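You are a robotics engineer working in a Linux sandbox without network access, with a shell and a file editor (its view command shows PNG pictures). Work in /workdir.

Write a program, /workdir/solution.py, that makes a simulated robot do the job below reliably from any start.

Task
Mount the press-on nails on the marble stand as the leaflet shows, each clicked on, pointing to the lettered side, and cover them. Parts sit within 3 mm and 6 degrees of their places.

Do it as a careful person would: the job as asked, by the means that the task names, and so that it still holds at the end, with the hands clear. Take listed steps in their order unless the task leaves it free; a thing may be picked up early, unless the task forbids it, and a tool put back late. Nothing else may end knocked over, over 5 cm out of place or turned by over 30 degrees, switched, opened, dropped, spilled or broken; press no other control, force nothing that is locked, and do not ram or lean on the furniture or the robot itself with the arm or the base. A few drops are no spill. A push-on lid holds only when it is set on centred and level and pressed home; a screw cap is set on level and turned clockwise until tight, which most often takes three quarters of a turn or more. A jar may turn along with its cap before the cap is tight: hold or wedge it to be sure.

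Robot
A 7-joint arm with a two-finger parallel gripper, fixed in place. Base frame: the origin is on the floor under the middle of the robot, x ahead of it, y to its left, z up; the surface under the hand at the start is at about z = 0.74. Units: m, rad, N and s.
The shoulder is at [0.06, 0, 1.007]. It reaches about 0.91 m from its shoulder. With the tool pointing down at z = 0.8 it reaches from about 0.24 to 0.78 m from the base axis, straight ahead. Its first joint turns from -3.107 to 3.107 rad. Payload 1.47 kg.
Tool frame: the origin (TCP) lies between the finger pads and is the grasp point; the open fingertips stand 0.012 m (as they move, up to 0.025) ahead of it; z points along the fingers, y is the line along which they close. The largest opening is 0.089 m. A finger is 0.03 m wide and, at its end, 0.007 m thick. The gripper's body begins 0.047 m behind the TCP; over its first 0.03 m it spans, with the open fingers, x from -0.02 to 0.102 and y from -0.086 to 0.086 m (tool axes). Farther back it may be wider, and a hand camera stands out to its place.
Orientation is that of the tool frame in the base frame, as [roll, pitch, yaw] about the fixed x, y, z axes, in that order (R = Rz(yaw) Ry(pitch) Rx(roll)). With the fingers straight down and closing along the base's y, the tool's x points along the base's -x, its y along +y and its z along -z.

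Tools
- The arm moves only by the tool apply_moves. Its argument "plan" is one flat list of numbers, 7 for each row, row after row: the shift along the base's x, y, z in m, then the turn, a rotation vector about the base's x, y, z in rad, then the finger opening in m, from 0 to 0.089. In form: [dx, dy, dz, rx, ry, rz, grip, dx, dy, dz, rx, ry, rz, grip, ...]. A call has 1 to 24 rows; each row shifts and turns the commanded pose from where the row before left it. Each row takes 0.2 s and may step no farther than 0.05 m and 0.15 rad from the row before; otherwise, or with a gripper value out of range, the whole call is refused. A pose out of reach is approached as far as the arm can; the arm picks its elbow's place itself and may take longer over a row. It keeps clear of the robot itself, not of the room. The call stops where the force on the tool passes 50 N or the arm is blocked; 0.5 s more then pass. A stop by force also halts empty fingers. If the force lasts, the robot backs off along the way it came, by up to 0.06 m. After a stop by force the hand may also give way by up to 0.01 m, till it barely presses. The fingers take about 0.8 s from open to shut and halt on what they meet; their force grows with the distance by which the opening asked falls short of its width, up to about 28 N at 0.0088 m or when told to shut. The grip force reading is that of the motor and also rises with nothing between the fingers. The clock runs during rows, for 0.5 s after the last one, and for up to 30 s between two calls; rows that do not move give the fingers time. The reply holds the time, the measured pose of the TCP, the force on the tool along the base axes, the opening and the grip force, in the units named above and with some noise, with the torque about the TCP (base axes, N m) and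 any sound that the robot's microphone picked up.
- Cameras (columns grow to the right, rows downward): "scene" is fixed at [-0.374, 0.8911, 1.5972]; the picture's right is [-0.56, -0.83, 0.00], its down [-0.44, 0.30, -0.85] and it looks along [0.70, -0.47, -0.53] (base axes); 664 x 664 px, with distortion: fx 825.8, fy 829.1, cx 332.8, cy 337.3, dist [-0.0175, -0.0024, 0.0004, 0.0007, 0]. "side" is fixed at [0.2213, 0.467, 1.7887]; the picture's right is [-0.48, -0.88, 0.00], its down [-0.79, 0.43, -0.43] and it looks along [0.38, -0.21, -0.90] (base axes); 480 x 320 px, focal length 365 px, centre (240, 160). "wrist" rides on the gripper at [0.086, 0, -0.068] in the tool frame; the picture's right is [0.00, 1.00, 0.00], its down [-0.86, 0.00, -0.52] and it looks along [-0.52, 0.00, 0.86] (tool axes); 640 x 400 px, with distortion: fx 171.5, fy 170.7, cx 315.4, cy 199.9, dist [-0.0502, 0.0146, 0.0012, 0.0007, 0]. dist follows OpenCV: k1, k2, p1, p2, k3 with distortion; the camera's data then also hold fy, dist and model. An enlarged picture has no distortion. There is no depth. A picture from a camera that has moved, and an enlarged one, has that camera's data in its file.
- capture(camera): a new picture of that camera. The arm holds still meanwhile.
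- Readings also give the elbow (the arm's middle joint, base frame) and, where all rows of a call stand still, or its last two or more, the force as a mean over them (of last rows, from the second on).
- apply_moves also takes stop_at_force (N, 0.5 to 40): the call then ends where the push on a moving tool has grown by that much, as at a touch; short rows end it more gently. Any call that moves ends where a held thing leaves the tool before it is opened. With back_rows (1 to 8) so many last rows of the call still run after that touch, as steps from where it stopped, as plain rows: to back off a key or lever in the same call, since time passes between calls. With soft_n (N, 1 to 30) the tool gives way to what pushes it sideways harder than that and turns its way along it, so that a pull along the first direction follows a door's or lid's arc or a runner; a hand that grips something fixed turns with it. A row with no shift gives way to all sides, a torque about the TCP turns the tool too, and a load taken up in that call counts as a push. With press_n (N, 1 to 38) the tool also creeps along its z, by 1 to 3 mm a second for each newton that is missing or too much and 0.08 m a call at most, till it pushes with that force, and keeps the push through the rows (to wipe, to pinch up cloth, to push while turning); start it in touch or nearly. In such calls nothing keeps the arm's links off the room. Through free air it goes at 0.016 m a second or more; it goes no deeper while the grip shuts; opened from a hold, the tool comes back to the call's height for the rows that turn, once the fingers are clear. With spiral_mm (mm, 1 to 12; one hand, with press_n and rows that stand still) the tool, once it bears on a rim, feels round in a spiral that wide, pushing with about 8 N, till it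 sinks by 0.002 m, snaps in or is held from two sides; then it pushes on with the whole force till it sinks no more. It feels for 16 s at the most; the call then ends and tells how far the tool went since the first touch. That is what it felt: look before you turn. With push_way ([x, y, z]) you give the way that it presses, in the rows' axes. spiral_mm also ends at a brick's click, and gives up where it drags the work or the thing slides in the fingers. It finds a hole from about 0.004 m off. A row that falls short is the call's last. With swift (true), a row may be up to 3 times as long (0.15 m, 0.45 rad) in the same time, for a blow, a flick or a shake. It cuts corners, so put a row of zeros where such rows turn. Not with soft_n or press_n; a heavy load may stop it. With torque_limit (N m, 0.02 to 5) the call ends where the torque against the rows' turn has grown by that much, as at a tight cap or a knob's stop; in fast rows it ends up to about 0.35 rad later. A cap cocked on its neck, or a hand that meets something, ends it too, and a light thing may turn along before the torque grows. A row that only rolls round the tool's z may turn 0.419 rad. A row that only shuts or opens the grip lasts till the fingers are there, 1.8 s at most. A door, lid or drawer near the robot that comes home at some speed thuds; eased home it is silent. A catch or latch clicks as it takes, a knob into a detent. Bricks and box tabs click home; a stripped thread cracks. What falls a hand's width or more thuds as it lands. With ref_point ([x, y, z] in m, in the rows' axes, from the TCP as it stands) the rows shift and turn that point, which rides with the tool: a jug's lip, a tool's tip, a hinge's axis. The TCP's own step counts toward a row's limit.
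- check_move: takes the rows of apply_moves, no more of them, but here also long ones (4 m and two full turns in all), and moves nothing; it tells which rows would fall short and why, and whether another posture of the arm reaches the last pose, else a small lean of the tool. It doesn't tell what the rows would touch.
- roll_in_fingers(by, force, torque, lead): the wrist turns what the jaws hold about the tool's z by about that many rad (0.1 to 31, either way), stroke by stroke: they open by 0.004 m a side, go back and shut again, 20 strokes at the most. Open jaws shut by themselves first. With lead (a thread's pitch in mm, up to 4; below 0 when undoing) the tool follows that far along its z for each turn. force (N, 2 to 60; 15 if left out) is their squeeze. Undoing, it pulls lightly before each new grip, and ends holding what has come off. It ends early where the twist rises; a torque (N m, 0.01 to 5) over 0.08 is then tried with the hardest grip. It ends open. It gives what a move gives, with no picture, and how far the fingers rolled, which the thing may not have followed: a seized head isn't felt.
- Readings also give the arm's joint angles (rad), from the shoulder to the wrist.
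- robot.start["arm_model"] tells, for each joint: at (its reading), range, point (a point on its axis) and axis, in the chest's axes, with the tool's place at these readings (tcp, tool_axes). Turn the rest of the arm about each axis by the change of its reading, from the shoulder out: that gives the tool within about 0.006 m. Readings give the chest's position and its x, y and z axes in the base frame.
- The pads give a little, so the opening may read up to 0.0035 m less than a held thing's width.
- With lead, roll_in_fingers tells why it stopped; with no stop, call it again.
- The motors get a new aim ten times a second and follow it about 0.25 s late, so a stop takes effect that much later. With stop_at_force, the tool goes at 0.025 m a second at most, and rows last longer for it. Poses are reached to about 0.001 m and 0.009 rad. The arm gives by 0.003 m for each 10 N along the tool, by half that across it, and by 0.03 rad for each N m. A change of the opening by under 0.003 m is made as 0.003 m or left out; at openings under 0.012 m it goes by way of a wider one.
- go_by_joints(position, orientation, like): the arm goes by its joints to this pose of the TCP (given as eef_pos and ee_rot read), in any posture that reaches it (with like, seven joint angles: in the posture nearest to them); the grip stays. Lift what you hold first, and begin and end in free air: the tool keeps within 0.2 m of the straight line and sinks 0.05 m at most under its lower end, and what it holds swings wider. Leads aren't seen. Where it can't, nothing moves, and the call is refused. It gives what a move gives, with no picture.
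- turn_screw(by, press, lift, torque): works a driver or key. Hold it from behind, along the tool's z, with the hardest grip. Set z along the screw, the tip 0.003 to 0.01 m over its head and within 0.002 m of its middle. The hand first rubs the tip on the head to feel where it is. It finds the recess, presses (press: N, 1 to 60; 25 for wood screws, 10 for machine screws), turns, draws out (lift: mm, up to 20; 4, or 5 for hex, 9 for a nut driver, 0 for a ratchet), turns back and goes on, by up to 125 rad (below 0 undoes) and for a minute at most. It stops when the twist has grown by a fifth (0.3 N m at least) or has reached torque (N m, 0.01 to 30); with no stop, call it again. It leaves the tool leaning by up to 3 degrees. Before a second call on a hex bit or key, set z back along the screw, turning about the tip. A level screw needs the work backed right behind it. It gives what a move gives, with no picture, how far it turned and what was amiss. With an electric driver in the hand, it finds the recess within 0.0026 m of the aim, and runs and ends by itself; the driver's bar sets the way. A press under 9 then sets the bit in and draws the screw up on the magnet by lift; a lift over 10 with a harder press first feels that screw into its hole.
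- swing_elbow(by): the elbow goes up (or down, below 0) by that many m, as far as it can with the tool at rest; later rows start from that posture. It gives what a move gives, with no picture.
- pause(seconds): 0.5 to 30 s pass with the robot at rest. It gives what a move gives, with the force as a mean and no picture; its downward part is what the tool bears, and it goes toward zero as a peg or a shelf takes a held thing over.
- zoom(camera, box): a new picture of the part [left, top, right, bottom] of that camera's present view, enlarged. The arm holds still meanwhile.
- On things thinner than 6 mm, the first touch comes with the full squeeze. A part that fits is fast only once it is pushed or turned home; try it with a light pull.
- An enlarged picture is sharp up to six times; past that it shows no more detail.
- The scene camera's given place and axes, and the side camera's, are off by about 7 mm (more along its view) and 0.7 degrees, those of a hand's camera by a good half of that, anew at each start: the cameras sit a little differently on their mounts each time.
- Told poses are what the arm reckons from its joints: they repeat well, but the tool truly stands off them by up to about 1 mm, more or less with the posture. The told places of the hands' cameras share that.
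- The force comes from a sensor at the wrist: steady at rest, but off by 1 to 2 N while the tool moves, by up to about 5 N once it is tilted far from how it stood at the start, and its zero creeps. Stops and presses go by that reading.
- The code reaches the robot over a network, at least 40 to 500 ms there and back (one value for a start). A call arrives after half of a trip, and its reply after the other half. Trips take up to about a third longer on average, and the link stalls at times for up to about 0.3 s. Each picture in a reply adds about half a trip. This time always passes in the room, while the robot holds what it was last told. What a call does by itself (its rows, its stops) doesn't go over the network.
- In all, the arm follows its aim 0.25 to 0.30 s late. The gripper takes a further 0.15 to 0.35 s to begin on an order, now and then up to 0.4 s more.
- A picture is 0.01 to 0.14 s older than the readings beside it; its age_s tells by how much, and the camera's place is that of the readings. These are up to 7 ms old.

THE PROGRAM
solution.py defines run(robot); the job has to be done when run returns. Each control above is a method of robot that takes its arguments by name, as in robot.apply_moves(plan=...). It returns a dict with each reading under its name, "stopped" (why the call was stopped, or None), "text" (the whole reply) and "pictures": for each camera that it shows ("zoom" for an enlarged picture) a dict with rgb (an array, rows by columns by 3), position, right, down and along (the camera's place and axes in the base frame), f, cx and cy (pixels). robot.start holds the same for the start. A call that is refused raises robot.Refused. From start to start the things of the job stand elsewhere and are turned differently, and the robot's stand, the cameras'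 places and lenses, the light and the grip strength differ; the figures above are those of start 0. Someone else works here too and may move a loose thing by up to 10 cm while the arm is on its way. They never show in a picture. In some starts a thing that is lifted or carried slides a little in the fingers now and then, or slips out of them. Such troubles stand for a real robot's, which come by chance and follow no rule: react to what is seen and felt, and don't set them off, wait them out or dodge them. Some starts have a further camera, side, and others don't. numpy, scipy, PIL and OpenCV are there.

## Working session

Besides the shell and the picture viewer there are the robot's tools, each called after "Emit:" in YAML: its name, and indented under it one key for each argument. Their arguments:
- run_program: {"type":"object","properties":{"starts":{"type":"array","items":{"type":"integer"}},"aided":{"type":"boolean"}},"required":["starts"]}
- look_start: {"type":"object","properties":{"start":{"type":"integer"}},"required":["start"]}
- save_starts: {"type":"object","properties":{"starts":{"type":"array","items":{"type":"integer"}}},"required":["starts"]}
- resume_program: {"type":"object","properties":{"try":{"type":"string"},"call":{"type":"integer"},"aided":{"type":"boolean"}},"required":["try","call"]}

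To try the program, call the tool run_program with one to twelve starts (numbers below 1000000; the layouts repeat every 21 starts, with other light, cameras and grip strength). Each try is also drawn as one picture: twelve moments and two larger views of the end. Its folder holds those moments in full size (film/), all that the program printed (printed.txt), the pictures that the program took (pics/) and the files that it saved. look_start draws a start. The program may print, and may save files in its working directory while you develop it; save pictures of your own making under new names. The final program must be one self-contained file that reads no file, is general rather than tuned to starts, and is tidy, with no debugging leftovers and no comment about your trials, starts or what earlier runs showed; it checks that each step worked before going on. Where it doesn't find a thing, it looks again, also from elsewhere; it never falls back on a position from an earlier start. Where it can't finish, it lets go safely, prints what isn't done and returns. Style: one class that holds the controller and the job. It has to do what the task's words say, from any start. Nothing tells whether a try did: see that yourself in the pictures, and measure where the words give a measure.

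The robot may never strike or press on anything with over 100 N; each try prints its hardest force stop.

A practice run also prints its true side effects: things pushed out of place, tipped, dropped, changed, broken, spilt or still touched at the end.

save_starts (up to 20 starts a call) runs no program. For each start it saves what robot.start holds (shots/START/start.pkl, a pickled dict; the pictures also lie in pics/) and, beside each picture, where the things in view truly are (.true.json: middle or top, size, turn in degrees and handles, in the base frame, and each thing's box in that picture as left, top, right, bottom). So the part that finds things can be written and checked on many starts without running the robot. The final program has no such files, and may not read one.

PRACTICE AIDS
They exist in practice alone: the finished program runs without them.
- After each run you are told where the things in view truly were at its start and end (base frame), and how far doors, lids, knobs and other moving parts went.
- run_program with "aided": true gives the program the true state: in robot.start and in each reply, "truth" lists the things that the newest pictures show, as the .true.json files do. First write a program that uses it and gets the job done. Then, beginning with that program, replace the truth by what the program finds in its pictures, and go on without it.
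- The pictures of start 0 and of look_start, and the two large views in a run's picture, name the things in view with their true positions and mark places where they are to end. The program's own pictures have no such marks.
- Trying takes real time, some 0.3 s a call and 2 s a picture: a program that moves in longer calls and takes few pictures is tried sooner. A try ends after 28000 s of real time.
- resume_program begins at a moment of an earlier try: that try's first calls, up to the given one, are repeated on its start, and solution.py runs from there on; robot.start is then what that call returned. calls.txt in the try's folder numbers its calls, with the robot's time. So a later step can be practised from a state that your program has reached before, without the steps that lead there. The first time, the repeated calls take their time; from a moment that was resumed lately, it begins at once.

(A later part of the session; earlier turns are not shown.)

```bash
cd /workdir; ls; ls src; wc -l src/*; cat src/a_head.py
```

```text
_m.py
crop.py
data.py
devlib.py
dump.py
e.py
e0.py
f1.py
f2.py
f3.py
m.png
mk.sh
mont.py
off.py
pics
res.pkl
runs
shots
solution.py
src
st.pkl
start0
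t1.py
t10.py
t2.py
t3.py
t4.py
t5.py
t6.py
t7.py
t8.py
t9.py
x1.npy
x2.npy
a_head.py
b_motion.py
c_camera.py
d_vision.py
dev_collect.py
e_survey.py
f_grasp.py
  196 src/a_head.py
  286 src/b_motion.py
   80 src/c_camera.py
  238 src/d_vision.py
   44 src/dev_collect.py
   73 src/e_survey.py
  140 src/f_grasp.py
 1057 total
"""Mounts five press-on nails on their marble stand and covers them.

Every part is located by fitting its known outline to enlarged pictures of the
hand camera.  Parts that lie tipped over or cannot be taken from straight above
are first stood up in front of the stand.  Units are m, rad and N; shapes are
written in mm.
"""
from collections import Counter
from dataclasses import dataclass
from itertools import product
from types import SimpleNamespace as Record

import cv2
import numpy as np
from scipy.spatial.transform import Rotation

MM = 0.001
DEG = np.pi / 180
UP = np.array([0.0, 0.0, 1.0])

# Nails in the leaflet's order, thumb to little finger: length and width.
NAILS = {"red": (33, 15.8), "pink": (30, 13), "white": (32, 14), "purple": (30, 12.8), "blue": (26, 12)}
# Cross-sections of a shell: place along it, half width, arch (as shares) and ridge height.
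SHELL = [(-.42, .22, .05, 15.8), (-.38, .36, .15, 15.7), (-.28, .495, .3, 16.2), (-.12, .5, .3, 16.6),
         (.04, .51, .31, 16.6), (.22, .45, .25, 16.3), (.38, .34, .14, 15.6), (.5, .2, .05, 14.9),
         (.58, .05, .01, 14.6)]
# Turned shapes as convex pieces of (radius, height).
SOCKET = [(5.85, 0), (6.25, .4), (6.25, 13.4)]
HOLDER = [[(9, 0), (9.85, .8), (9.85, 13.7), (6.1, 17.8)], [(6.1, 17.8), (6.1, 34)],
          [(8.1, 34), (8.85, 34.8), (8.85, 37.2), (8.1, 38)], [(3.25, 38), (3.25, 45), (2.25, 46)]]
KNOB = [(8, 66), (8, 84)]
MARBLE = (250, 80, 0, 20)
PLATE = (220, 48, 20, 27)
BOARD = (280, 90, 0, 8)
COVER = (228, 56, 0, 66)
LEAFLET = (420, 297, 63 * DEG)
# Roll and pitch, in degrees, at which things come to rest.
RESTS = {"holder": [(0, 0), (92, 0)], "cover": [(0, 0)]}
NAIL_RESTS = [(0, 0), (90, 0), (-90, 0), (132, 0), (-132, 0), (165, 0), (-165, 0), (0, -70), (0, 48)]
HOLE_PITCH = 44 * MM
FLANGE_TOP = 38 * MM
SKIN = 1.5 * MM
WIDE_OPEN = 0.089
# Room between each open pad and a part, with its cost, and the leans that the hand can take just above a top.
ROOMS = ((6 * MM, 0.0), (3.5 * MM, 0.5), (2 * MM, 1.3))
LEANS = np.arange(-62, 39, 4) * DEG
# Colours as log(red / green) and log(blue / green), with the table top as the white balance's reference.
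TABLE_TINT = np.array([0.91, 1.0, 0.935])
COLOURS = {"table": [(-.09, -.07), (-.09, .02)], "mat": [(-.25, .36), (-.14, .22), (-.05, .1)],
           "wood": [(.09, -.21), (.2, -.36)], "cloth": [(.14, .25)], "white": [(.035, -.03)],
           "holder": [(.03, -.47), (.22, -.58), (.35, -.9)], "red": [(.95, 0), (.7, -.2)], "pink": [(.4, .12)],
           "purple": [(.42, .58)], "blue": [(-.5, .44), (-.41, .35)], "dark": []}
MAP_STEP = 2 * MM
MAP_GRID = np.dstack(np.meshgrid(np.arange(0.1, 1.1, MAP_STEP), np.arange(-0.85, 0.85, MAP_STEP)))
CLASS = {name: index for index, name in enumerate(COLOURS)}


@dataclass(eq=False)
class Thing:
    """Something on the table: its origin is the middle of its foot, and a nail's x axis points to its tip."""
    kind: str
    name: str
    place: np.ndarray
    axes: np.ndarray
    seat: int = None
    share: float = 0.0


class Setback(Exception):
    """A step did not work and has to be tried afresh."""


def turn(vector):
    return Rotation.from_rotvec(vector).as_matrix()


def rotvec(matrix):
    return Rotation.from_matrix(matrix).as_rotvec()


def unit(vector):
    return vector / (np.linalg.norm(vector, axis=-1, keepdims=True) + 1e-12)


def heading(vector):
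    return np.arctan2(vector[1], vector[0])


def wrap(angle):
    return (angle + np.pi) % (2 * np.pi) - np.pi


def level(yaw):
    return np.array([np.cos(yaw), np.sin(yaw), 0.0])


def hand_axes(yaw, lean=0.0):
    """Fingers down, camera looking towards yaw; a positive lean lowers the camera's side."""
    return turn(yaw * UP) @ turn([0, -lean, 0]) @ np.diag([-1.0, 1.0, -1.0])


def fingertip(opening):
    """How far the fingertips stand ahead of the TCP."""
    return np.sqrt(0.055 ** 2 - ((opening - 0.017) / 2) ** 2) - 0.0299


def turned(profile, sides=40):
    angles = np.arange(sides) * 2 * np.pi / sides
    return np.array([[r * np.cos(a), r * np.sin(a), z] for r, z in profile for a in angles]) * MM


def cuboid(length, width, bottom, top):
    return np.array([[x * length, y * width, z] for x in (-.5, .5) for y in (-.5, .5) for z in (bottom, top)]) * MM


def shell(length, width):
    points = []
    for along, half, arch, ridge in SHELL:
        points += [[along * length, c * half * width, ridge - arch * width * c * c]
                   for c in (-1, -.75, -.4, 0, .4, .75, 1)]
        points += [[along * length, c * half * width, ridge - arch * width - .7] for c in (-.95, .95)]
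    return np.array(points) * MM


def sheet(length, height, slope):
    return cuboid(length, 1, 0, height) @ turn([np.pi / 2 - slope, 0, 0])


def colour_table():
    """The nearest colour for each pair of log ratios, in steps of 0.01 from -1.28 on."""
    grid = np.moveaxis(np.mgrid[-128:128, -128:128], 0, -1) / 100
    owners, tints = zip(*[(CLASS[name], tint) for name in COLOURS for tint in COLOURS[name]])
    return np.array(owners, np.uint8)[np.linalg.norm(grid[:, :, None] - tints, axis=-1).argmin(-1)]


def disc(diameter):
    return cv2.getStructuringElement(cv2.MORPH_ELLIPSE, (int(diameter) // 2 * 2 + 1,) * 2)


def paint(mask, pixels, value=1):
    """Fills the convex hull of some pixels."""
    hull = cv2.convexHull(np.clip(pixels, -30000, 30000).astype(np.float32))
    return cv2.fillConvexPoly(mask, np.round(hull * 16).astype(np.int32), value, shift=4)


def pose(kind, place, axes):
    return Thing(kind, f"{kind} nail" if kind in NAILS else kind, np.array(place, float), np.array(axes, float))


def tilt(thing):
    return np.arccos(np.clip(thing.axes[2, 2], -1, 1))


def corners(thing, pieces=None):
    """The points of each convex piece of a thing, in the base frame."""
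    return [piece @ thing.axes.T + thing.place for piece in pieces or SHAPES[thing.kind]]


def middle(thing):
    return thing.place + thing.axes[:, 2] * {"holder": 22, "cover": 75}.get(thing.kind, 10) * MM


NEAREST_COLOUR = colour_table()
SHAPES = {colour: [shell(*size), turned(SOCKET)] for colour, size in NAILS.items()}
SHAPES.update(holder=[turned(piece) for piece in HOLDER], stand=[cuboid(*PLATE)], board=[cuboid(*BOARD)],
              cover=[turned(KNOB, 8)], case=[cuboid(*COVER)], marble=[cuboid(*MARBLE)],
              leaflet=[sheet(*LEAFLET)])


class NailDisplay:
    """The arm's controller and the job."""

    def __init__(self, robot):
        self.robot = robot
        start = robot.start
        model, chest = start["arm_model"], np.array(start["chest position"])
        self.arm = Record(at=np.array(model["at"]), points=np.array(model["point"]) + chest,
                          axes=unit(np.array(model["axis"])), tcp=np.array(model["tcp"]) + chest,
                          tool=Rotation.from_matrix(np.transpose(model["tool_axes"])).as_matrix(),
                          low=np.array(model["range"])[:, 0], high=np.array(model["range"])[:, 1])
        self.shoulder = self.arm.points[0]
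        self.grip = min(start["width"], WIDE_OPEN)
        self.held = None
        self.heard = []
        self.failures = Counter()
        self.chance = np.random.default_rng(0)
        self.read(start)
        self.lens = start["pictures"]["wrist"]
        self.mount_place = self.axes.T @ (self.lens["position"] - self.tcp)
        self.mount_axes = self.axes.T @ self.camera_axes(self.lens)
        self.mount_error = np.zeros(6)
        self.balance = self.table_top = None
        self.table, self.haze = 0.74, 0
        self.stand = self.cover = self.leaflet = None
        self.parts, self.boards, self.clutter = [], [], []
```

```bash
cd /workdir; cat src/b_motion.py src/c_camera.py
```

```text
    # ---- Kinematics and clearance

    def forward(self, joints):
        """Tool pose, joint points and joint axes for rows of joint angles."""
        arm = self.arm
        axes, shift = np.tile(np.eye(3), (len(joints), 1, 1)), np.zeros((len(joints), 3))
        points, directions = [], []
        for i in range(7):
            points.append(axes @ arm.points[i] + shift)
            directions.append(axes @ arm.axes[i])
            axes = axes @ turn(np.outer(joints[:, i] - arm.at[i], arm.axes[i]))
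            shift = points[-1] - axes @ arm.points[i]
        return axes @ arm.tcp + shift, axes @ arm.tool, np.stack(points, 1), np.stack(directions, 1)

    def inverse(self, tcp, axes, seeds, rounds=30):
        """Joint angles near the seeds for tool poses, and by how much they miss."""
        joints = np.array(seeds, float)
        low, high = self.arm.low + 0.1, self.arm.high - 0.1
        low[3], low[6], high[6] = 0.6, -9, 9
        for _ in range(rounds):
            at, now, points, directions = self.forward(joints)
            miss = np.c_[tcp - at, 0.25 * rotvec(axes @ now.transpose(0, 2, 1))]
            jacobian = np.concatenate([np.cross(directions, at[:, None] - points), 0.25 * directions], 2)
            normal = jacobian.transpose(0, 2, 1) @ jacobian + 3e-4 * np.eye(6)
            step = (jacobian @ np.linalg.solve(normal, miss[..., None]))[..., 0]
            joints = np.clip(joints + step / np.maximum(1, np.abs(step).max(1, keepdims=True) / 0.35), low, high)
        return joints, np.linalg.norm(miss, axis=1)

    def postures(self, tcp, axes):
        """The best posture for each tool pose and its cost, which is infinite where there is none."""
        swings = (-1.3, -0.7, 0, 0.7, 1.3)
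        count = len(swings) + 1
        seeds = np.array([row for p in tcp for row in [self.joints] + [
            [heading(p - self.shoulder) + 1.2 * k, -0.1 - 0.5 * abs(k), -0.9 * k, 1.9, -0.5 * k, 1.4, 0]
            for k in swings]])
        tcp, axes = np.repeat(tcp, count, 0), np.repeat(axes, count, 0)
        rest = self.forward(seeds)[1].transpose(0, 2, 1) @ axes
        seeds[:, 6] += np.arctan2(rest[:, 1, 0] - rest[:, 0, 1], rest[:, 0, 0] + rest[:, 1, 1])
        joints, miss = self.inverse(tcp, axes, seeds)
        joints[:, 6] = wrap(joints[:, 6])
        elbow = self.forward(joints)[2][:, 3, 2]
        margin = np.minimum(joints - self.arm.low, self.arm.high - joints).min(1)
        gap = self.arm_clearance(joints, self.solids())
        cost = (0.15 * np.abs(joints - self.joints).sum(1) + 10 * np.maximum(0, 0.45 - margin)
                + 3 * np.maximum(0, 1.0 - joints[:, 3]) + 3 * np.maximum(0, 0.5 - np.abs(joints[:, 5]))
                + 6 * np.maximum(0, self.shoulder[2] + 0.17 - elbow) + 60 * np.maximum(0, 0.03 - gap))
        cost[(miss > 1 * MM) | (margin < 0.2) | (gap < 5 * MM)] = np.inf
        best = cost.reshape(-1, count).argmin(1) + np.arange(0, len(cost), count)
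        return joints[best], cost[best]

    @staticmethod
    def solid(thing, length, width, bottom, top, rounding=0, offset=(0, 0)):
        """A box with rounded upright edges that rides with a thing."""
        centre = thing.place + thing.axes @ np.array([*offset, (bottom + top) / 2]) * MM
        return Record(axes=thing.axes, centre=centre, rounding=rounding * MM,
                      half=np.array([length, width, top - bottom]) * MM / 2)

    def scenery(self):
        """The tall things that have no part in the job."""
        if self.leaflet is None:
            return []
        sloping = pose("leaflet", self.leaflet.place, self.leaflet.axes @ turn([LEAFLET[2] - np.pi / 2, 0, 0]))
        return self.clutter + [self.solid(sloping, LEAFLET[0] + 6, 170, -60, LEAFLET[1] + 3, offset=(0, 83))]

    def floors(self):
        """What parts may rest on, with the tops set low, since fingertips work close above them."""
        boxes = [(pose("table", self.table * UP, np.eye(3)), (5000, 5000, 0, self.haze))]
        boxes += [(board, BOARD) for board in self.boards]
        boxes += [(self.stand, box) for box in (MARBLE, PLATE) if self.stand]
        return [self.solid(thing, *box[:2], -500, box[3] - SKIN / MM) for thing, box in boxes]

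    def obstacles(self, without=None):
        """What the hand must not brush."""
        found = self.scenery()
        found += [self.solid(board, 6.5, 6.5, 0, 15, 3.2, peg) for board in self.boards for peg in board.pegs]
        for thing in self.things():
            if thing is without or thing is self.held:
                continue
            if thing.kind == "cover":
                found += [self.solid(thing, *COVER), self.solid(thing, 16, 16, 66, 84, 8)]
            elif thing.kind == "holder":
                found += [self.solid(thing, 20, 20, 0, 38, 10), self.solid(thing, 7, 7, 38, 46, 3.5)]
            else:
                length, width = NAILS[thing.kind]
                found += [self.solid(thing, 13, 13, 0, 14, 6.5),
                          self.solid(thing, length, width, 11, 17, 5, (0.08 * length, 0))]
        return found

    def solids(self, without=None):
        return self.floors() + self.obstacles(without)

    def things(self):
        return self.parts + [self.cover] * bool(self.cover)

    def floor(self, points):
        """The height of what lies under points."""
        height = np.full(points.shape[:-1], self.table)
        for solid in self.floors()[1:]:
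            over = (np.abs((points - solid.centre) @ solid.axes) < solid.half - MM)[..., :2].all(-1)
            height[over] = np.maximum(height[over], solid.centre[2] + solid.half[2] + SKIN)
        return height

    @staticmethod
    def distance(points, solids):
        """Signed distance from each point to the nearest solid."""
        nearest = np.full(points.shape[:-1], 1.0)
        flat = points.reshape(-1, 3)
        middle = flat.mean(0)
        spread = np.linalg.norm(flat - middle, axis=1).max()
        for solid in solids:
            if np.linalg.norm(solid.centre - middle) > spread + np.linalg.norm(solid.half) + 0.12:
                continue
            x, y, z = np.moveaxis(np.abs((points - solid.centre) @ solid.axes) - solid.half, -1, 0)
            x, y = x + solid.rounding, y + solid.rounding
            side = np.hypot(np.maximum(x, 0), np.maximum(y, 0)) + np.minimum(np.maximum(x, y), 0) - solid.rounding
            nearest = np.minimum(nearest, np.hypot(np.maximum(side, 0), np.maximum(z, 0))
                                 + np.minimum(np.maximum(side, z), 0))
        return nearest

    @staticmethod
    def hand_balls(opening):
        """Balls (x, y, z, radius in the tool frame) that cover the fingers, the body and the camera."""
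        half, tip = opening / 2 / MM, fingertip(opening) / MM
        balls = []
        for side in (-1, 1):
            balls += [(x, side * (half + y), tip, 0) for x in np.linspace(-15, 15, 9) for y in (0, 3.5, 7)]
            balls += [(x, side * (half + 3.5), tip - z, 3.5) for x in (-12, 12) for z in range(5, 40, 6)]
            balls += [(x, side * (half + 9), tip - z, 4.5) for x in (-4, 4) for z in (12, 20, 28)]
            balls += [(0, side * (half + y), tip - z, r) for y, z, r in ((7, 42, 13), (23, 54, 13), (38, 65, 13))]
        balls += [(0, y, z, r) for y in (-26, 0, 26) for z, r in ((-68, 30), (-95, 34), (-125, 39))]
        balls += [(-41, y, z, 17) for y in (-9, 9) for z in (-89, -107)]
        balls += [(91, 0, -78, 23), (68, 0, -96, 13), (48, 0, -110, 13), (0, 0, -170, 58)]
        return np.array(balls) * MM

    def hand_clearance(self, tcp, axes, opening, solids, load=None):
        """The least gap round the hand, and round the points that it carries, for each tool pose."""
        balls = self.hand_balls(opening)
        if load is not None:
            balls = np.vstack([balls, np.c_[load, np.zeros(len(load))]])
        points = balls[:, :3] @ axes.transpose(0, 2, 1) + tcp[:, None]
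        return (self.distance(points, solids) - balls[:, 3]).min(1)

    def arm_clearance(self, joints, solids):
        """The least gap round the forearm and the wrist for each posture."""
        tcp, axes, points, _ = self.forward(joints)
        balls = [points[:, 3] + (points[:, 4] - points[:, 3]) * share for share in np.linspace(0, 1, 7)]
        balls += [tcp - axes[:, :, 2] * back for back in (0.21, 0.25)]
        return (self.distance(np.stack(balls, 1), solids) - 0.062).min(1)

    def load(self):
        """Points on the held thing, in the tool frame."""
        thing = self.held
        if thing is None:
            return None
        if thing.kind == "cover":
            points = np.array([[x, y, z] for x in np.linspace(-114, 114, 20) for y in (-28, 28) for z in (0, 66)]) * MM
        else:
            points = np.vstack(SHAPES[thing.kind])[::3]
        return points @ thing.axes_in_hand.T + thing.place_in_hand

    # ---- Motion

    def read(self, reply):
        self.tcp = np.array(reply["eef_pos"], float)
        self.axes = Rotation.from_euler("xyz", reply["ee_rot"]).as_matrix()
        self.joints = np.array(reply["joint angles"], float)
        self.width = reply["width"]
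        self.force = np.array(reply["ft_force"], float)
        self.stopped = reply["stopped"]
        if reply.get("heard"):
            self.heard.append(str(reply["heard"]))
        thing = self.held
        if thing is not None:
            thing.axes, thing.place = self.axes @ thing.axes_in_hand, self.tcp + self.axes @ thing.place_in_hand
            if self.width < 5 * MM:
                self.held, thing.lost = None, True
                raise Setback(f"the {thing.name} slipped out of the fingers")

    def settle(self):
        self.read(self.robot.pause(seconds=0.5))

    def rows(self, shift, twist=(0, 0, 0), count=1, **options):
        """Shifts and turns the commanded pose in equal rows; tells whether they all ran."""
        row = [float(value) for value in (*np.divide(shift, count), *np.divide(twist, count), self.grip)]
        for done in range(0, count, 24):
            self.read(self.robot.apply_moves(plan=row * min(24, count - done), **options))
            if self.stopped:
                return False
        return True

    def move(self, tcp, axes=None, step=0.02, **options):
        """Goes in a straight line; tells whether it got there without a stop."""
        shift = tcp - self.tcp
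        twist = np.zeros(3) if axes is None else rotvec(axes @ self.axes.T)
        count = int(np.ceil(max(np.linalg.norm(shift) / step, np.linalg.norm(twist) / 0.1, 1)))
        return self.rows(shift, twist, count, **options)

        self.grip = float(np.clip(opening, 0, WIDE_OPEN))
        self.rows((0, 0, 0))

    def reach(self, tcp, axes=None):
        """Goes a short way in free air and takes out what the joints' friction leaves over."""
        for _ in range(3):
            if not self.move(tcp, axes, stop_at_force=6) and np.linalg.norm(tcp - self.tcp) > 3 * MM:
                raise Setback("the hand met something on its way")
            self.settle()
            if np.linalg.norm(tcp - self.tcp) < 0.35 * MM:
                break

    def rise(self, height):
        self.move(self.tcp + height * UP, step=0.012)

    def feel_down(self, depth, force=2.5, step=MM):
        """Goes straight down till the hand meets something; tells whether it did."""
        goal, met = self.tcp[2] - depth, None
        while self.tcp[2] > goal + 0.3 * MM:
            if self.move(np.r_[self.tcp[:2], goal], step=step, stop_at_force=force):
                self.settle()
                return False
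            self.settle()
            if met is not None and met - self.tcp[2] < 0.6 * MM:
                break
            met = self.tcp[2]
        return True

    def route(self, tcp, axes, joints, height, inward):
        """Postures that lead to a pose: up to a height, across (bowed towards the base) and down."""
        start, end = self.tcp.copy(), np.array(tcp)
        start[2], end[2] = max(start[2], height), max(end[2], height)
        change = np.abs(joints - self.joints)
        hops = int(np.ceil(max(change[:6].max() / 0.5, change[6] / 1.5, np.linalg.norm(end - start) / 0.15,
                               3 if inward else 1)))
        share = np.linspace(0, 1, hops + 1)[:, None]
        seeds = self.joints + share * (joints - self.joints)
        seeds[:, 6] = np.clip(seeds[:, 6], self.arm.low[6] + 0.3, self.arm.high[6] - 0.3)
        places = start + share * (end - start)
        places[:, :2] -= inward * np.sin(np.pi * share) * unit(places[:, :2] - self.shoulder[:2])
        radial = places[:, :2] - self.shoulder[:2]
        places[1:-1, :2] += (unit(radial) * np.maximum(0, 0.27 - np.linalg.norm(radial, axis=1))[:, None])[1:-1]
        path = self.inverse(places, self.forward(seeds)[1], seeds, 15)[0]
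        return np.vstack([self.joints, path, joints])

    def route_clearance(self, path, solids):
        """The least gap along a route, less what its two ends lack of a comfortable one."""
        fine = np.vstack([np.linspace(a, b, 7) for a, b in zip(path, path[1:])])
        tcp, axes = self.forward(fine)[:2]
        gap = np.minimum(self.hand_clearance(tcp, axes, self.grip if self.held is None else self.width, solids,
                                             self.load()), self.arm_clearance(fine, solids))
        wanted = np.full(len(gap), 0.018)
        wanted[:7], wanted[-7:] = min(0.018, gap[0] - 2 * MM), min(0.018, gap[-1] - 2 * MM)
        if np.any(path[1:-1, 6] > self.arm.high[6] - 0.04) or np.any(path[1:-1, 6] < self.arm.low[6] + 0.04):
            return -1.0
        return (gap - wanted).min()

    def travel(self, tcp, axes, joints=None):
        """Goes to a pose in free air by the lowest clear route."""
        if joints is None:
            found, cost = self.postures(tcp[None], axes[None])
            if not np.isfinite(cost[0]):
                raise Setback("a pose is out of reach")
            joints = found[0]
        solids = self.solids()
        lowest = min(self.tcp[2], tcp[2])
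        routes = (self.route(tcp, axes, joints, lowest + rise, inward)
                  for rise in (0, 0.02, 0.04, 0.06, 0.09, 0.13, 0.18, 0.25) for inward in (0, 0.1))
        path = next((path for path in routes if self.route_clearance(path, solids) >= 0), None)
        if path is None:
            raise Setback("no clear route was found")
        places, turns = self.forward(path)[:2]
        places[-1], turns[-1] = tcp, axes
        for i in range(1, len(path)):
            if i < len(path) - 1 and min(np.abs(path[i] - ends).max() for ends in (self.joints, joints)) < 0.03:
                continue
            self.hop(places[i], turns[i], path[i])

    def hop(self, tcp, axes, joints):
        try:
            self.read(self.robot.go_by_joints(
                position=tcp.tolist(), orientation=Rotation.from_matrix(axes).as_euler("xyz").tolist(),
                like=np.clip(joints, self.arm.low, self.arm.high).tolist()))
        except self.robot.Refused:
            self.move(tcp, axes)
        if self.stopped or np.linalg.norm(tcp - self.tcp) > 0.015:
            raise Setback("the arm was held up on its way")

    # ---- Pictures

    @staticmethod
    def camera_axes(picture):
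        return Rotation.from_matrix(np.transpose([picture[key] for key in ("right", "down", "along")])).as_matrix()

    def picture(self, target, reach):
        """An enlarged picture of the hand camera that shows this much above and below a point."""
        lens = self.lens
        height, width = lens["rgb"].shape[:2]
        seen = (self.axes @ self.mount_axes).T @ (target - self.tcp - self.axes @ self.mount_place)
        ray = seen[:2] / max(seen[2], 0.02)
        k1, k2 = lens.get("dist", (0, 0))[:2]
        centre = ray * (1 + k1 * (ray @ ray) + k2 * (ray @ ray) ** 2) * lens["f"] + (lens["cx"], lens["cy"])
        half = np.clip(lens["f"] * reach / max(seen[2], 0.02), height / 12, height / 2) * np.array([width / height, 1])
        centre = np.clip(centre, half, (width, height) - half)
        box = [int(round(value)) for value in (*(centre - half), *(centre + half))]
        shot = self.robot.zoom(camera="wrist", box=box)["pictures"]["zoom"]
        return self.view(shot, self.tcp, self.axes, self.width)

    def view(self, shot, tcp, axes, opening):
        rgb = np.asarray(shot["rgb"], np.float32)
        return Record(rgb=rgb, soft=cv2.GaussianBlur(np.sqrt(rgb), (0, 0), 1.0), f=shot["f"],
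                      centre=np.array([shot["cx"], shot["cy"]]), place=np.array(shot["position"], float),
                      axes=self.camera_axes(shot), tcp=tcp, tool=axes, opening=opening, classes=None)

    def eye(self, view, error=None):
        """Where the camera truly stood."""
        error = self.mount_error if error is None else error
        return view.place + view.axes @ error[:3], view.axes @ cv2.Rodrigues(error[3:])[0]

    def project(self, view, points, error=None):
        place, axes = self.eye(view, error)
        seen = (points - place) @ axes
        return seen[..., :2] / np.maximum(seen[..., 2:], 0.01) * view.f + view.centre

    def ground_point(self, view, pixels, height):
        """Where the rays through pixels meet a level plane."""
        place, axes = self.eye(view)
        flat = (np.asarray(pixels, float) - view.centre) / view.f
        rays = np.concatenate([flat, np.ones_like(flat[..., :1])], -1) @ axes.T
        return place + rays * (height - place[2]) / np.minimum(rays[..., 2:], -0.05)

    def camera_pose(self, target, yaw, slant, distance, above=0.0):
        """The tool pose that sees a point at a slant from the vertical, so far above the picture's middle."""
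        pitch = np.arctan2(-self.mount_axes[0, 2], self.mount_axes[2, 2])
        axes = hand_axes(yaw, slant + above - pitch)
        sight = level(yaw) * np.sin(slant) - UP * np.cos(slant)
        return target - distance * sight - axes @ self.mount_place, axes

    def face(self, target, distance, slants=(30, 45), yaws=None, above=0.0, own=None):
        """Brings the camera to a clear view of a point."""
        yaws = np.arange(0, 360, 20) * DEG if yaws is None else yaws
        choices = [(yaw, slant * DEG, far, 0.4 * rank + 12 * (far - distance)) for yaw in yaws
                   for rank, slant in enumerate(slants) for far in (distance, distance + 0.04, distance + 0.09)]
        tcp, axes = map(np.array, zip(*(self.camera_pose(target, *choice[:3], above) for choice in choices)))
        eyes = tcp + axes @ self.mount_place
        sight = target + unit(eyes - target)[:, None] * np.arange(0.012, 0.12, 0.006)[:, None]
        hidden = np.maximum(0, 0.008 - self.distance(sight, self.solids(own))).max(1)
        cost = np.array([choice[3] for choice in choices]) + 300 * hidden
        clear = np.flatnonzero(self.hand_clearance(tcp, axes, self.grip, self.solids()) > 0.02)
        if len(clear):
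            joints, effort = self.postures(tcp[clear], axes[clear])
            total = cost[clear] + effort
            if np.isfinite(total.min()):
                best = total.argmin()
                self.travel(tcp[clear[best]], axes[clear[best]], joints[best])
                self.settle()
                return
        raise Setback("no clear view was found")

    def tiles(self):
        """Overlapping pictures of all the table that is in reach."""
        side = 1 if self.tcp[1] >= 0 else -1
        for radius, slant, yaw in [(0.68, 30, a) for a in (44, 15, -15, -44)] + [(0.37, 8, a) for a in (-40, 0, 40)]:
            yaw *= side * DEG
            target = np.r_[self.shoulder[:2], self.table] + radius * level(yaw)
            self.face(target, 0.36 / np.cos(slant * DEG), (slant,), yaw + np.array([0, -10, 10]) * DEG, 20 * DEG)
            yield self.picture(target, 0.18)
```

```bash
cd /workdir; cat src/d_vision.py
```

```text
    # ---- Colours

    def set_balance(self, views):
        """Takes the pale green table top as the reference for colour and brightness."""
        pixels = np.vstack([view.rgb[::6, ::6].reshape(-1, 3) for view in views]) + 1
        tint = np.log(pixels[:, [0, 2]] / pixels[:, 1:2])
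        greenish = (tint.sum(1) < -0.06) & (tint[:, 0] < 0.05) & (tint[:, 1] < 0.1)
        table = pixels[np.linalg.norm(tint - np.median(tint[greenish], 0), axis=1) < 0.04]
        self.balance = (TABLE_TINT / np.median(table / table[:, 1:2], 0)).astype(np.float32)
        self.dim = 0.5 * np.median(table[:, 1])

    def classes(self, view):
        """The colour class of each pixel."""
        if view.classes is None:
            rgb = cv2.GaussianBlur(view.rgb * self.balance, (0, 0), 1.0)
            tone = np.log(rgb + 8)
            red, blue = (np.clip(100 * (tone[..., i] - tone[..., 1]) + 128.5, 0, 255).astype(np.uint8) for i in (0, 2))
            view.classes = NEAREST_COLOUR[red, blue]
            view.classes[(view.classes == CLASS["white"]) & (rgb[..., 1] < self.dim)] = CLASS["dark"]
        return view.classes

    def silhouette(self, view, pieces):
        mask = np.zeros(view.rgb.shape[:2], np.uint8)
        place, axes = self.eye(view)
        for piece in pieces:
            depth = (piece - place) @ axes[:, 2] - 0.03
            front, back = piece[depth > 0, None], piece[None, depth <= 0]
            share = depth[depth > 0, None] / (depth[depth > 0, None] - depth[None, depth <= 0])
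            if len(front):
                paint(mask, self.project(view, np.vstack([front[:, 0], *(front + (back - front) * share[..., None])])))
        return mask

    @staticmethod
    def fingers(view):
        half, tip = view.opening / 2 / MM, fingertip(view.opening) / MM
        shape = np.array([(x, half + y, tip + z) for x in (-16, 16)
                          for y, z in ((0, 1), (9, 1), (0, -40), (24, -40), (52, -70))]) * MM
        return [(shape * (1, side, 1)) @ view.tool.T + view.tcp for side in (-1, 1)]

    def sightings(self, view, known=()):
        """Patches that have the colour and the size of a part and do not belong to a known thing."""
        classes = self.classes(view)
        place, axes = self.eye(view)
        centre = self.ground_point(view, np.array(classes.shape[::-1]) / 2, self.table)
        scale = view.f * MM / ((centre - place) @ axes[:, 2])
        taken = [piece for thing in known for piece in corners(thing)]
        taken = self.silhouette(view, self.fingers(view)) | cv2.dilate(self.silhouette(view, taken), disc(6 * scale))
        found = []
        for kind in ("holder", "red", "purple", "pink", "blue", "white"):
            mask = ((classes == CLASS[kind]) & (taken == 0)).astype(np.uint8)
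            if kind == "white":
                mask[self.pale_ground(view, scale) > 0] = 0
            thin, least, most, height = {"holder": (2, 50, 2500, 22), "white": (5, 50, 700, 10)}.get(
                kind, (1.5, 14, 700, 12))
            mask = cv2.morphologyEx(cv2.morphologyEx(mask, cv2.MORPH_OPEN, disc(thin * scale)),
                                    cv2.MORPH_CLOSE, disc(5 * scale))
            _, _, stats, centres = cv2.connectedComponentsWithStats(mask)
            for area, pixel in zip(stats[1:, cv2.CC_STAT_AREA], centres[1:]):
                point = self.ground_point(view, pixel, self.table + height * MM)
                area = area * ((point - place) @ axes[:, 2] / view.f / MM) ** 2
                fringe = kind != "holder" and any(other.kind in NAILS and other.kind != kind and other.area > 0.1 * area
                                                  and np.linalg.norm(other.place - point) < 0.018 for other in found)
                if least < area < most and not fringe and self.on_table(point) > 0.012 \
                        and self.distance(point, self.scenery()) > -0.005:
                    found.append(Record(kind=kind, place=point, eye=place, area=area))
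        return found

    def pale_ground(self, view, scale):
        """Where the marble or a glare on the cover could be taken for something white."""
        stand = self.stand
        mask = self.silhouette(view, corners(stand, [cuboid(*MARBLE), cuboid(*PLATE)]))
        mask[self.silhouette(view, corners(stand, [cuboid(*PLATE[:2], PLATE[3], PLATE[3])])) > 0] = 0
        hole = turned([(10.5, PLATE[3])])
        mask |= self.silhouette(view, corners(stand, [hole + (i * HOLE_PITCH, 0, 0) for i in range(-2, 3)]))
        if self.cover:
            mask |= self.silhouette(view, corners(self.cover, [cuboid(*COVER[:2], COVER[3], COVER[3])]))
        return cv2.dilate(mask, disc(6 * scale))

    def on_table(self, point):
        """How far inside the table's edge a point lies."""
        return cv2.pointPolygonTest(self.table_top, (float(point[0]), float(point[1])), True)

    # ---- Outlines

    def outline(self, view, thing):
        """Points on a thing's outline in a picture, their pixels and the outline's normals there."""
        place, axes = self.eye(view)
        hulls = []
        for piece in corners(thing):
            pixels = self.project(view, piece)
            order = cv2.convexHull(pixels.astype(np.float32), returnPoints=False)[:, 0]
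            sides = np.roll(pixels[order], -1, 0) - pixels[order]
            hulls.append((piece[order], pixels[order], sides, unit(sides[:, ::-1] * (1, -1))))
        towards = thing.axes[:, 2] * np.sign((place - thing.place) @ thing.axes[:, 2])
        found = []
        for points, pixels, sides, normals in hulls:
            lengths = np.linalg.norm(sides, axis=1)
            marks = np.r_[0, np.cumsum(lengths)]
            along = np.arange(1.5, marks[-1], 3)
            i = np.searchsorted(marks, along) - 1
            j, share, depth = (i + 1) % len(points), (along - marks[i]) / lengths[i], (points - place) @ axes[:, 2]
            spots = pixels[i] + sides[i] * share[:, None]
            share = share * depth[i] / (share * depth[i] + (1 - share) * depth[j])
            points = points[i] + (points[j] - points[i]) * share[:, None]
            free = np.ones(len(i), bool)
            for piece, (_, others, _, outward) in zip(corners(thing), hulls):
                outside = ((spots + 2 * normals[i]) @ outward.T - (others * outward).sum(1)).max(1) > 0
                free &= outside | (points @ towards > (piece @ towards).max() + 2.5 * MM)
            found.append(np.c_[points, spots, normals[i]][free])
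        found = np.vstack(found)
        found = found[((found[:, 3:5] > 8) & (found[:, 3:5] < np.array(view.rgb.shape[1::-1]) - 8)).all(1)]
        behind = self.silhouette(view, self.fingers(view))[found[:, 4].astype(int), found[:, 3].astype(int)] > 0
        between = np.abs((found[:, :3] - view.tcp) @ view.tool[:, 1]) < view.opening / 2 + MM
        return np.split(found[~behind | between], [3, 5], 1)

    @staticmethod
    def edges(view, pixels, normals, reach, faintest):
        """How far along each normal the best edge lies, and whether there is one."""
        steps = np.arange(-reach, reach + 1)
        path = (pixels[:, None] + steps[:, None] * normals[:, None]).astype(np.float32)
        slope = np.gradient(cv2.remap(view.soft, path[..., 0], path[..., 1], cv2.INTER_LINEAR,
                                      borderMode=cv2.BORDER_REPLICATE), axis=1)
        grey = slope.mean(2, keepdims=True)
        strength = np.sqrt((grey ** 2).sum(2) + 6 * ((slope - grey) ** 2).sum(2))
        best = (strength * np.exp(-0.5 * (steps / (0.8 * reach)) ** 2))[:, 1:-1].argmax(1) + 1
        before, peak, after = (strength[np.arange(len(best)), best + k] for k in (-1, 0, 1))
        fine = np.clip(0.5 * (before - after) / np.minimum(before - 2 * peak + after, -1e-6), -1, 1)
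        return steps[best] + fine, (peak > faintest) & (peak >= np.maximum(before, after))

    def fit(self, thing, views, play, reaches=(12, 8, 5, 4), frame=np.eye(3), calibrate=False, faintest=0.08):
        """Moves a thing till its outline lies on edges; returns the share of the outline that does.

        play is how far it may be off: three shifts in mm and three turns in degrees, along the frame's axes.
        """
        play = np.r_[np.multiply(play[:3], MM), np.multiply(play[3:], DEG), calibrate * np.repeat([4 * MM, DEG], 3)]
        gone = np.zeros(12)
        for reach in reaches:
            rows, misses, total = [np.zeros((0, 12))], [np.zeros(0)], 0
            for view in views:
                points, pixels, normals = self.outline(view, thing)
                if len(points):
                    offsets, seen = self.edges(view, pixels, normals, reach, faintest)
                    place, axes = self.eye(view)
                    pull = np.c_[normals * view.f, -((pixels - view.centre) * normals).sum(1)] @ axes.T
                    pull /= ((points - place) @ axes[:, 2])[:, None]
                    rows.append(np.c_[pull @ frame, np.cross(points - thing.place, pull) @ frame,
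                                      -pull @ view.axes, -np.cross(points - place, pull) @ axes][seen] * play)
                    misses.append(offsets[seen])
                    total += len(points)
            rows, misses, step = np.vstack(rows), np.concatenate(misses), np.zeros(12)
            for softness in (reach / 2, reach / 3, reach / 4, reach / 5):
                weights = 0.15 / (1 + ((misses - rows @ step) / softness) ** 2)
                step = np.linalg.solve(rows.T @ (rows * weights[:, None]) + np.eye(12), rows.T @ (weights * misses) - gone)
            gone += step
            thing.place = thing.place + frame @ (step * play)[:3]
            thing.axes = turn(frame @ (step * play)[3:6]) @ thing.axes
            self.mount_error = self.mount_error + (step * play)[6:]
        return (np.abs(misses - rows @ step) < 1.5).sum() / max(total, 40)

    def likeness(self, view, thing, evidence):
        """A map of how well a thing's colours match a picture, by the pixel at which its middle is set."""
        shrink, masks = evidence
        half = 40
        origin = self.project(view, middle(thing))
        stencil = np.zeros((2 * half + 1, 2 * half + 1, 2), np.float32)
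        layers = [((self.project(view, piece) - origin) * shrink + half, (0, 1) if thing.kind in NAILS and i else (2, 0))
                  for i, piece in enumerate(corners(thing))]
        for pixels, value in layers[::-1 if (self.eye(view)[0] - thing.place) @ thing.axes[:, 2] > 0 else 1]:
            paint(stencil, pixels, value)
        return cv2.matchTemplate(cv2.copyMakeBorder(masks, *[half] * 4, cv2.BORDER_CONSTANT), stencil, cv2.TM_CCORR)

    def recognise(self, kind, near, views, known=(), attitude=None):
        """The pose of a thing that pictures show near a point, with the share of its outline that they bear out.

        Where its attitude is given, so is its height, and one picture is enough.
        """
        if attitude is None:
            attitudes = [Rotation.from_euler("xyz", (roll, pitch, yaw), degrees=True).as_matrix()
                         for roll, pitch in RESTS.get(kind, NAIL_RESTS)
                         for yaw in (range(0, 360, 15) if kind in NAILS or roll else (0,))]
            grid, play = np.mgrid[-18:19:1.5, -18:19:1.5, -24:25:2], (6, 6, 6, 20, 20, 20)
        else:
            attitudes, grid, play = [attitude], np.mgrid[-12:13:0.75, -12:13:0.75, :1], (6, 6, 0, 0, 0, 10)
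        grid = grid.reshape(3, -1).T * MM + near
        grid = grid[grid[:, 2] > self.table]
        windows, guides = [], []
        for view in views:
            place, axes = self.eye(view)
            shrink = 1.5 / MM * ((near - place) @ axes[:, 2]) / view.f
            corner = self.project(view, near) * shrink - 72
            masks = np.dstack([self.classes(view) == CLASS[name] for name in (kind if kind in NAILS else "holder", "white")])
            masks[self.silhouette(view, [piece for thing in known for piece in corners(thing)]) > 0] = False
            guide = masks[..., 0] | (masks[..., 1] & (kind in NAILS))
            guide = cv2.morphologyEx(guide.astype(np.float32), cv2.MORPH_CLOSE, disc(2 / shrink))
            guides.append(Record(**{**vars(view), "soft": np.dstack([cv2.GaussianBlur(3 * guide, (0, 0), 2)] * 3)}))
            masks = cv2.warpAffine(masks - np.float32(0.4), np.c_[np.eye(2) * shrink, -corner], (144, 144))
            windows.append((view, (shrink, masks), corner))

        def scores(thing, points):
            total = 0
            for view, evidence, corner in windows:
                at = np.clip(self.project(view, points) * evidence[0] - corner + 0.5, 0, 143).astype(int)
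                total = total + self.likeness(view, thing, evidence)[at[:, 1], at[:, 0]]
            return total

        guesses = []
        for axes in attitudes:
            guess = pose(kind, near, axes)
            guess.place += near - middle(guess)
            found = scores(guess, grid)
            guess.place, guess.score = guess.place + grid[found.argmax()] - near, found.max()
            guesses.append(guess)
        guesses = [pose(kind, guess.place, guess.axes) for guess in sorted(guesses, key=lambda guess: -guess.score)[:5]
                   for _ in range(2)]
        for rank, guess in enumerate(guesses):
            if rank % 2 == 0:
                self.fit(guess, guides, play, (24, 16, 10))
            guess.share = self.fit(guess, views, play, (14, 10, 8, 6, 5, 4)[2 - 2 * (rank % 2):])
            guess.score = scores(guess, middle(guess)[None])[0]
        most = max(1.0, *(guess.score for guess in guesses))
        return max(guesses, key=lambda guess: guess.share + guess.score / most)

    def face_cover(self, cover, views):
        """Turns the cover about its knob till its faint edges match; returns the share that does."""
        def support(yaw):
            case, strengths = pose("case", cover.place, turn((yaw - 90) * DEG * UP)), [[]]
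            for view in views:
                _, pixels, normals = self.outline(view, case)
                if len(pixels):
                    offsets, seen = self.edges(view, pixels, normals, 4, 0.04)
                    strengths.append(seen & (np.abs(offsets) < 2))
            return np.concatenate(strengths).sum()

        case = pose("case", cover.place, turn((max(range(-90, 90), key=support) - 90) * DEG * UP))
        share = self.fit(case, views, (0.5, 0.5, 0, 0, 0, 2), (5, 4, 4), faintest=0.04)
        cover.axes = case.axes
        return share
```

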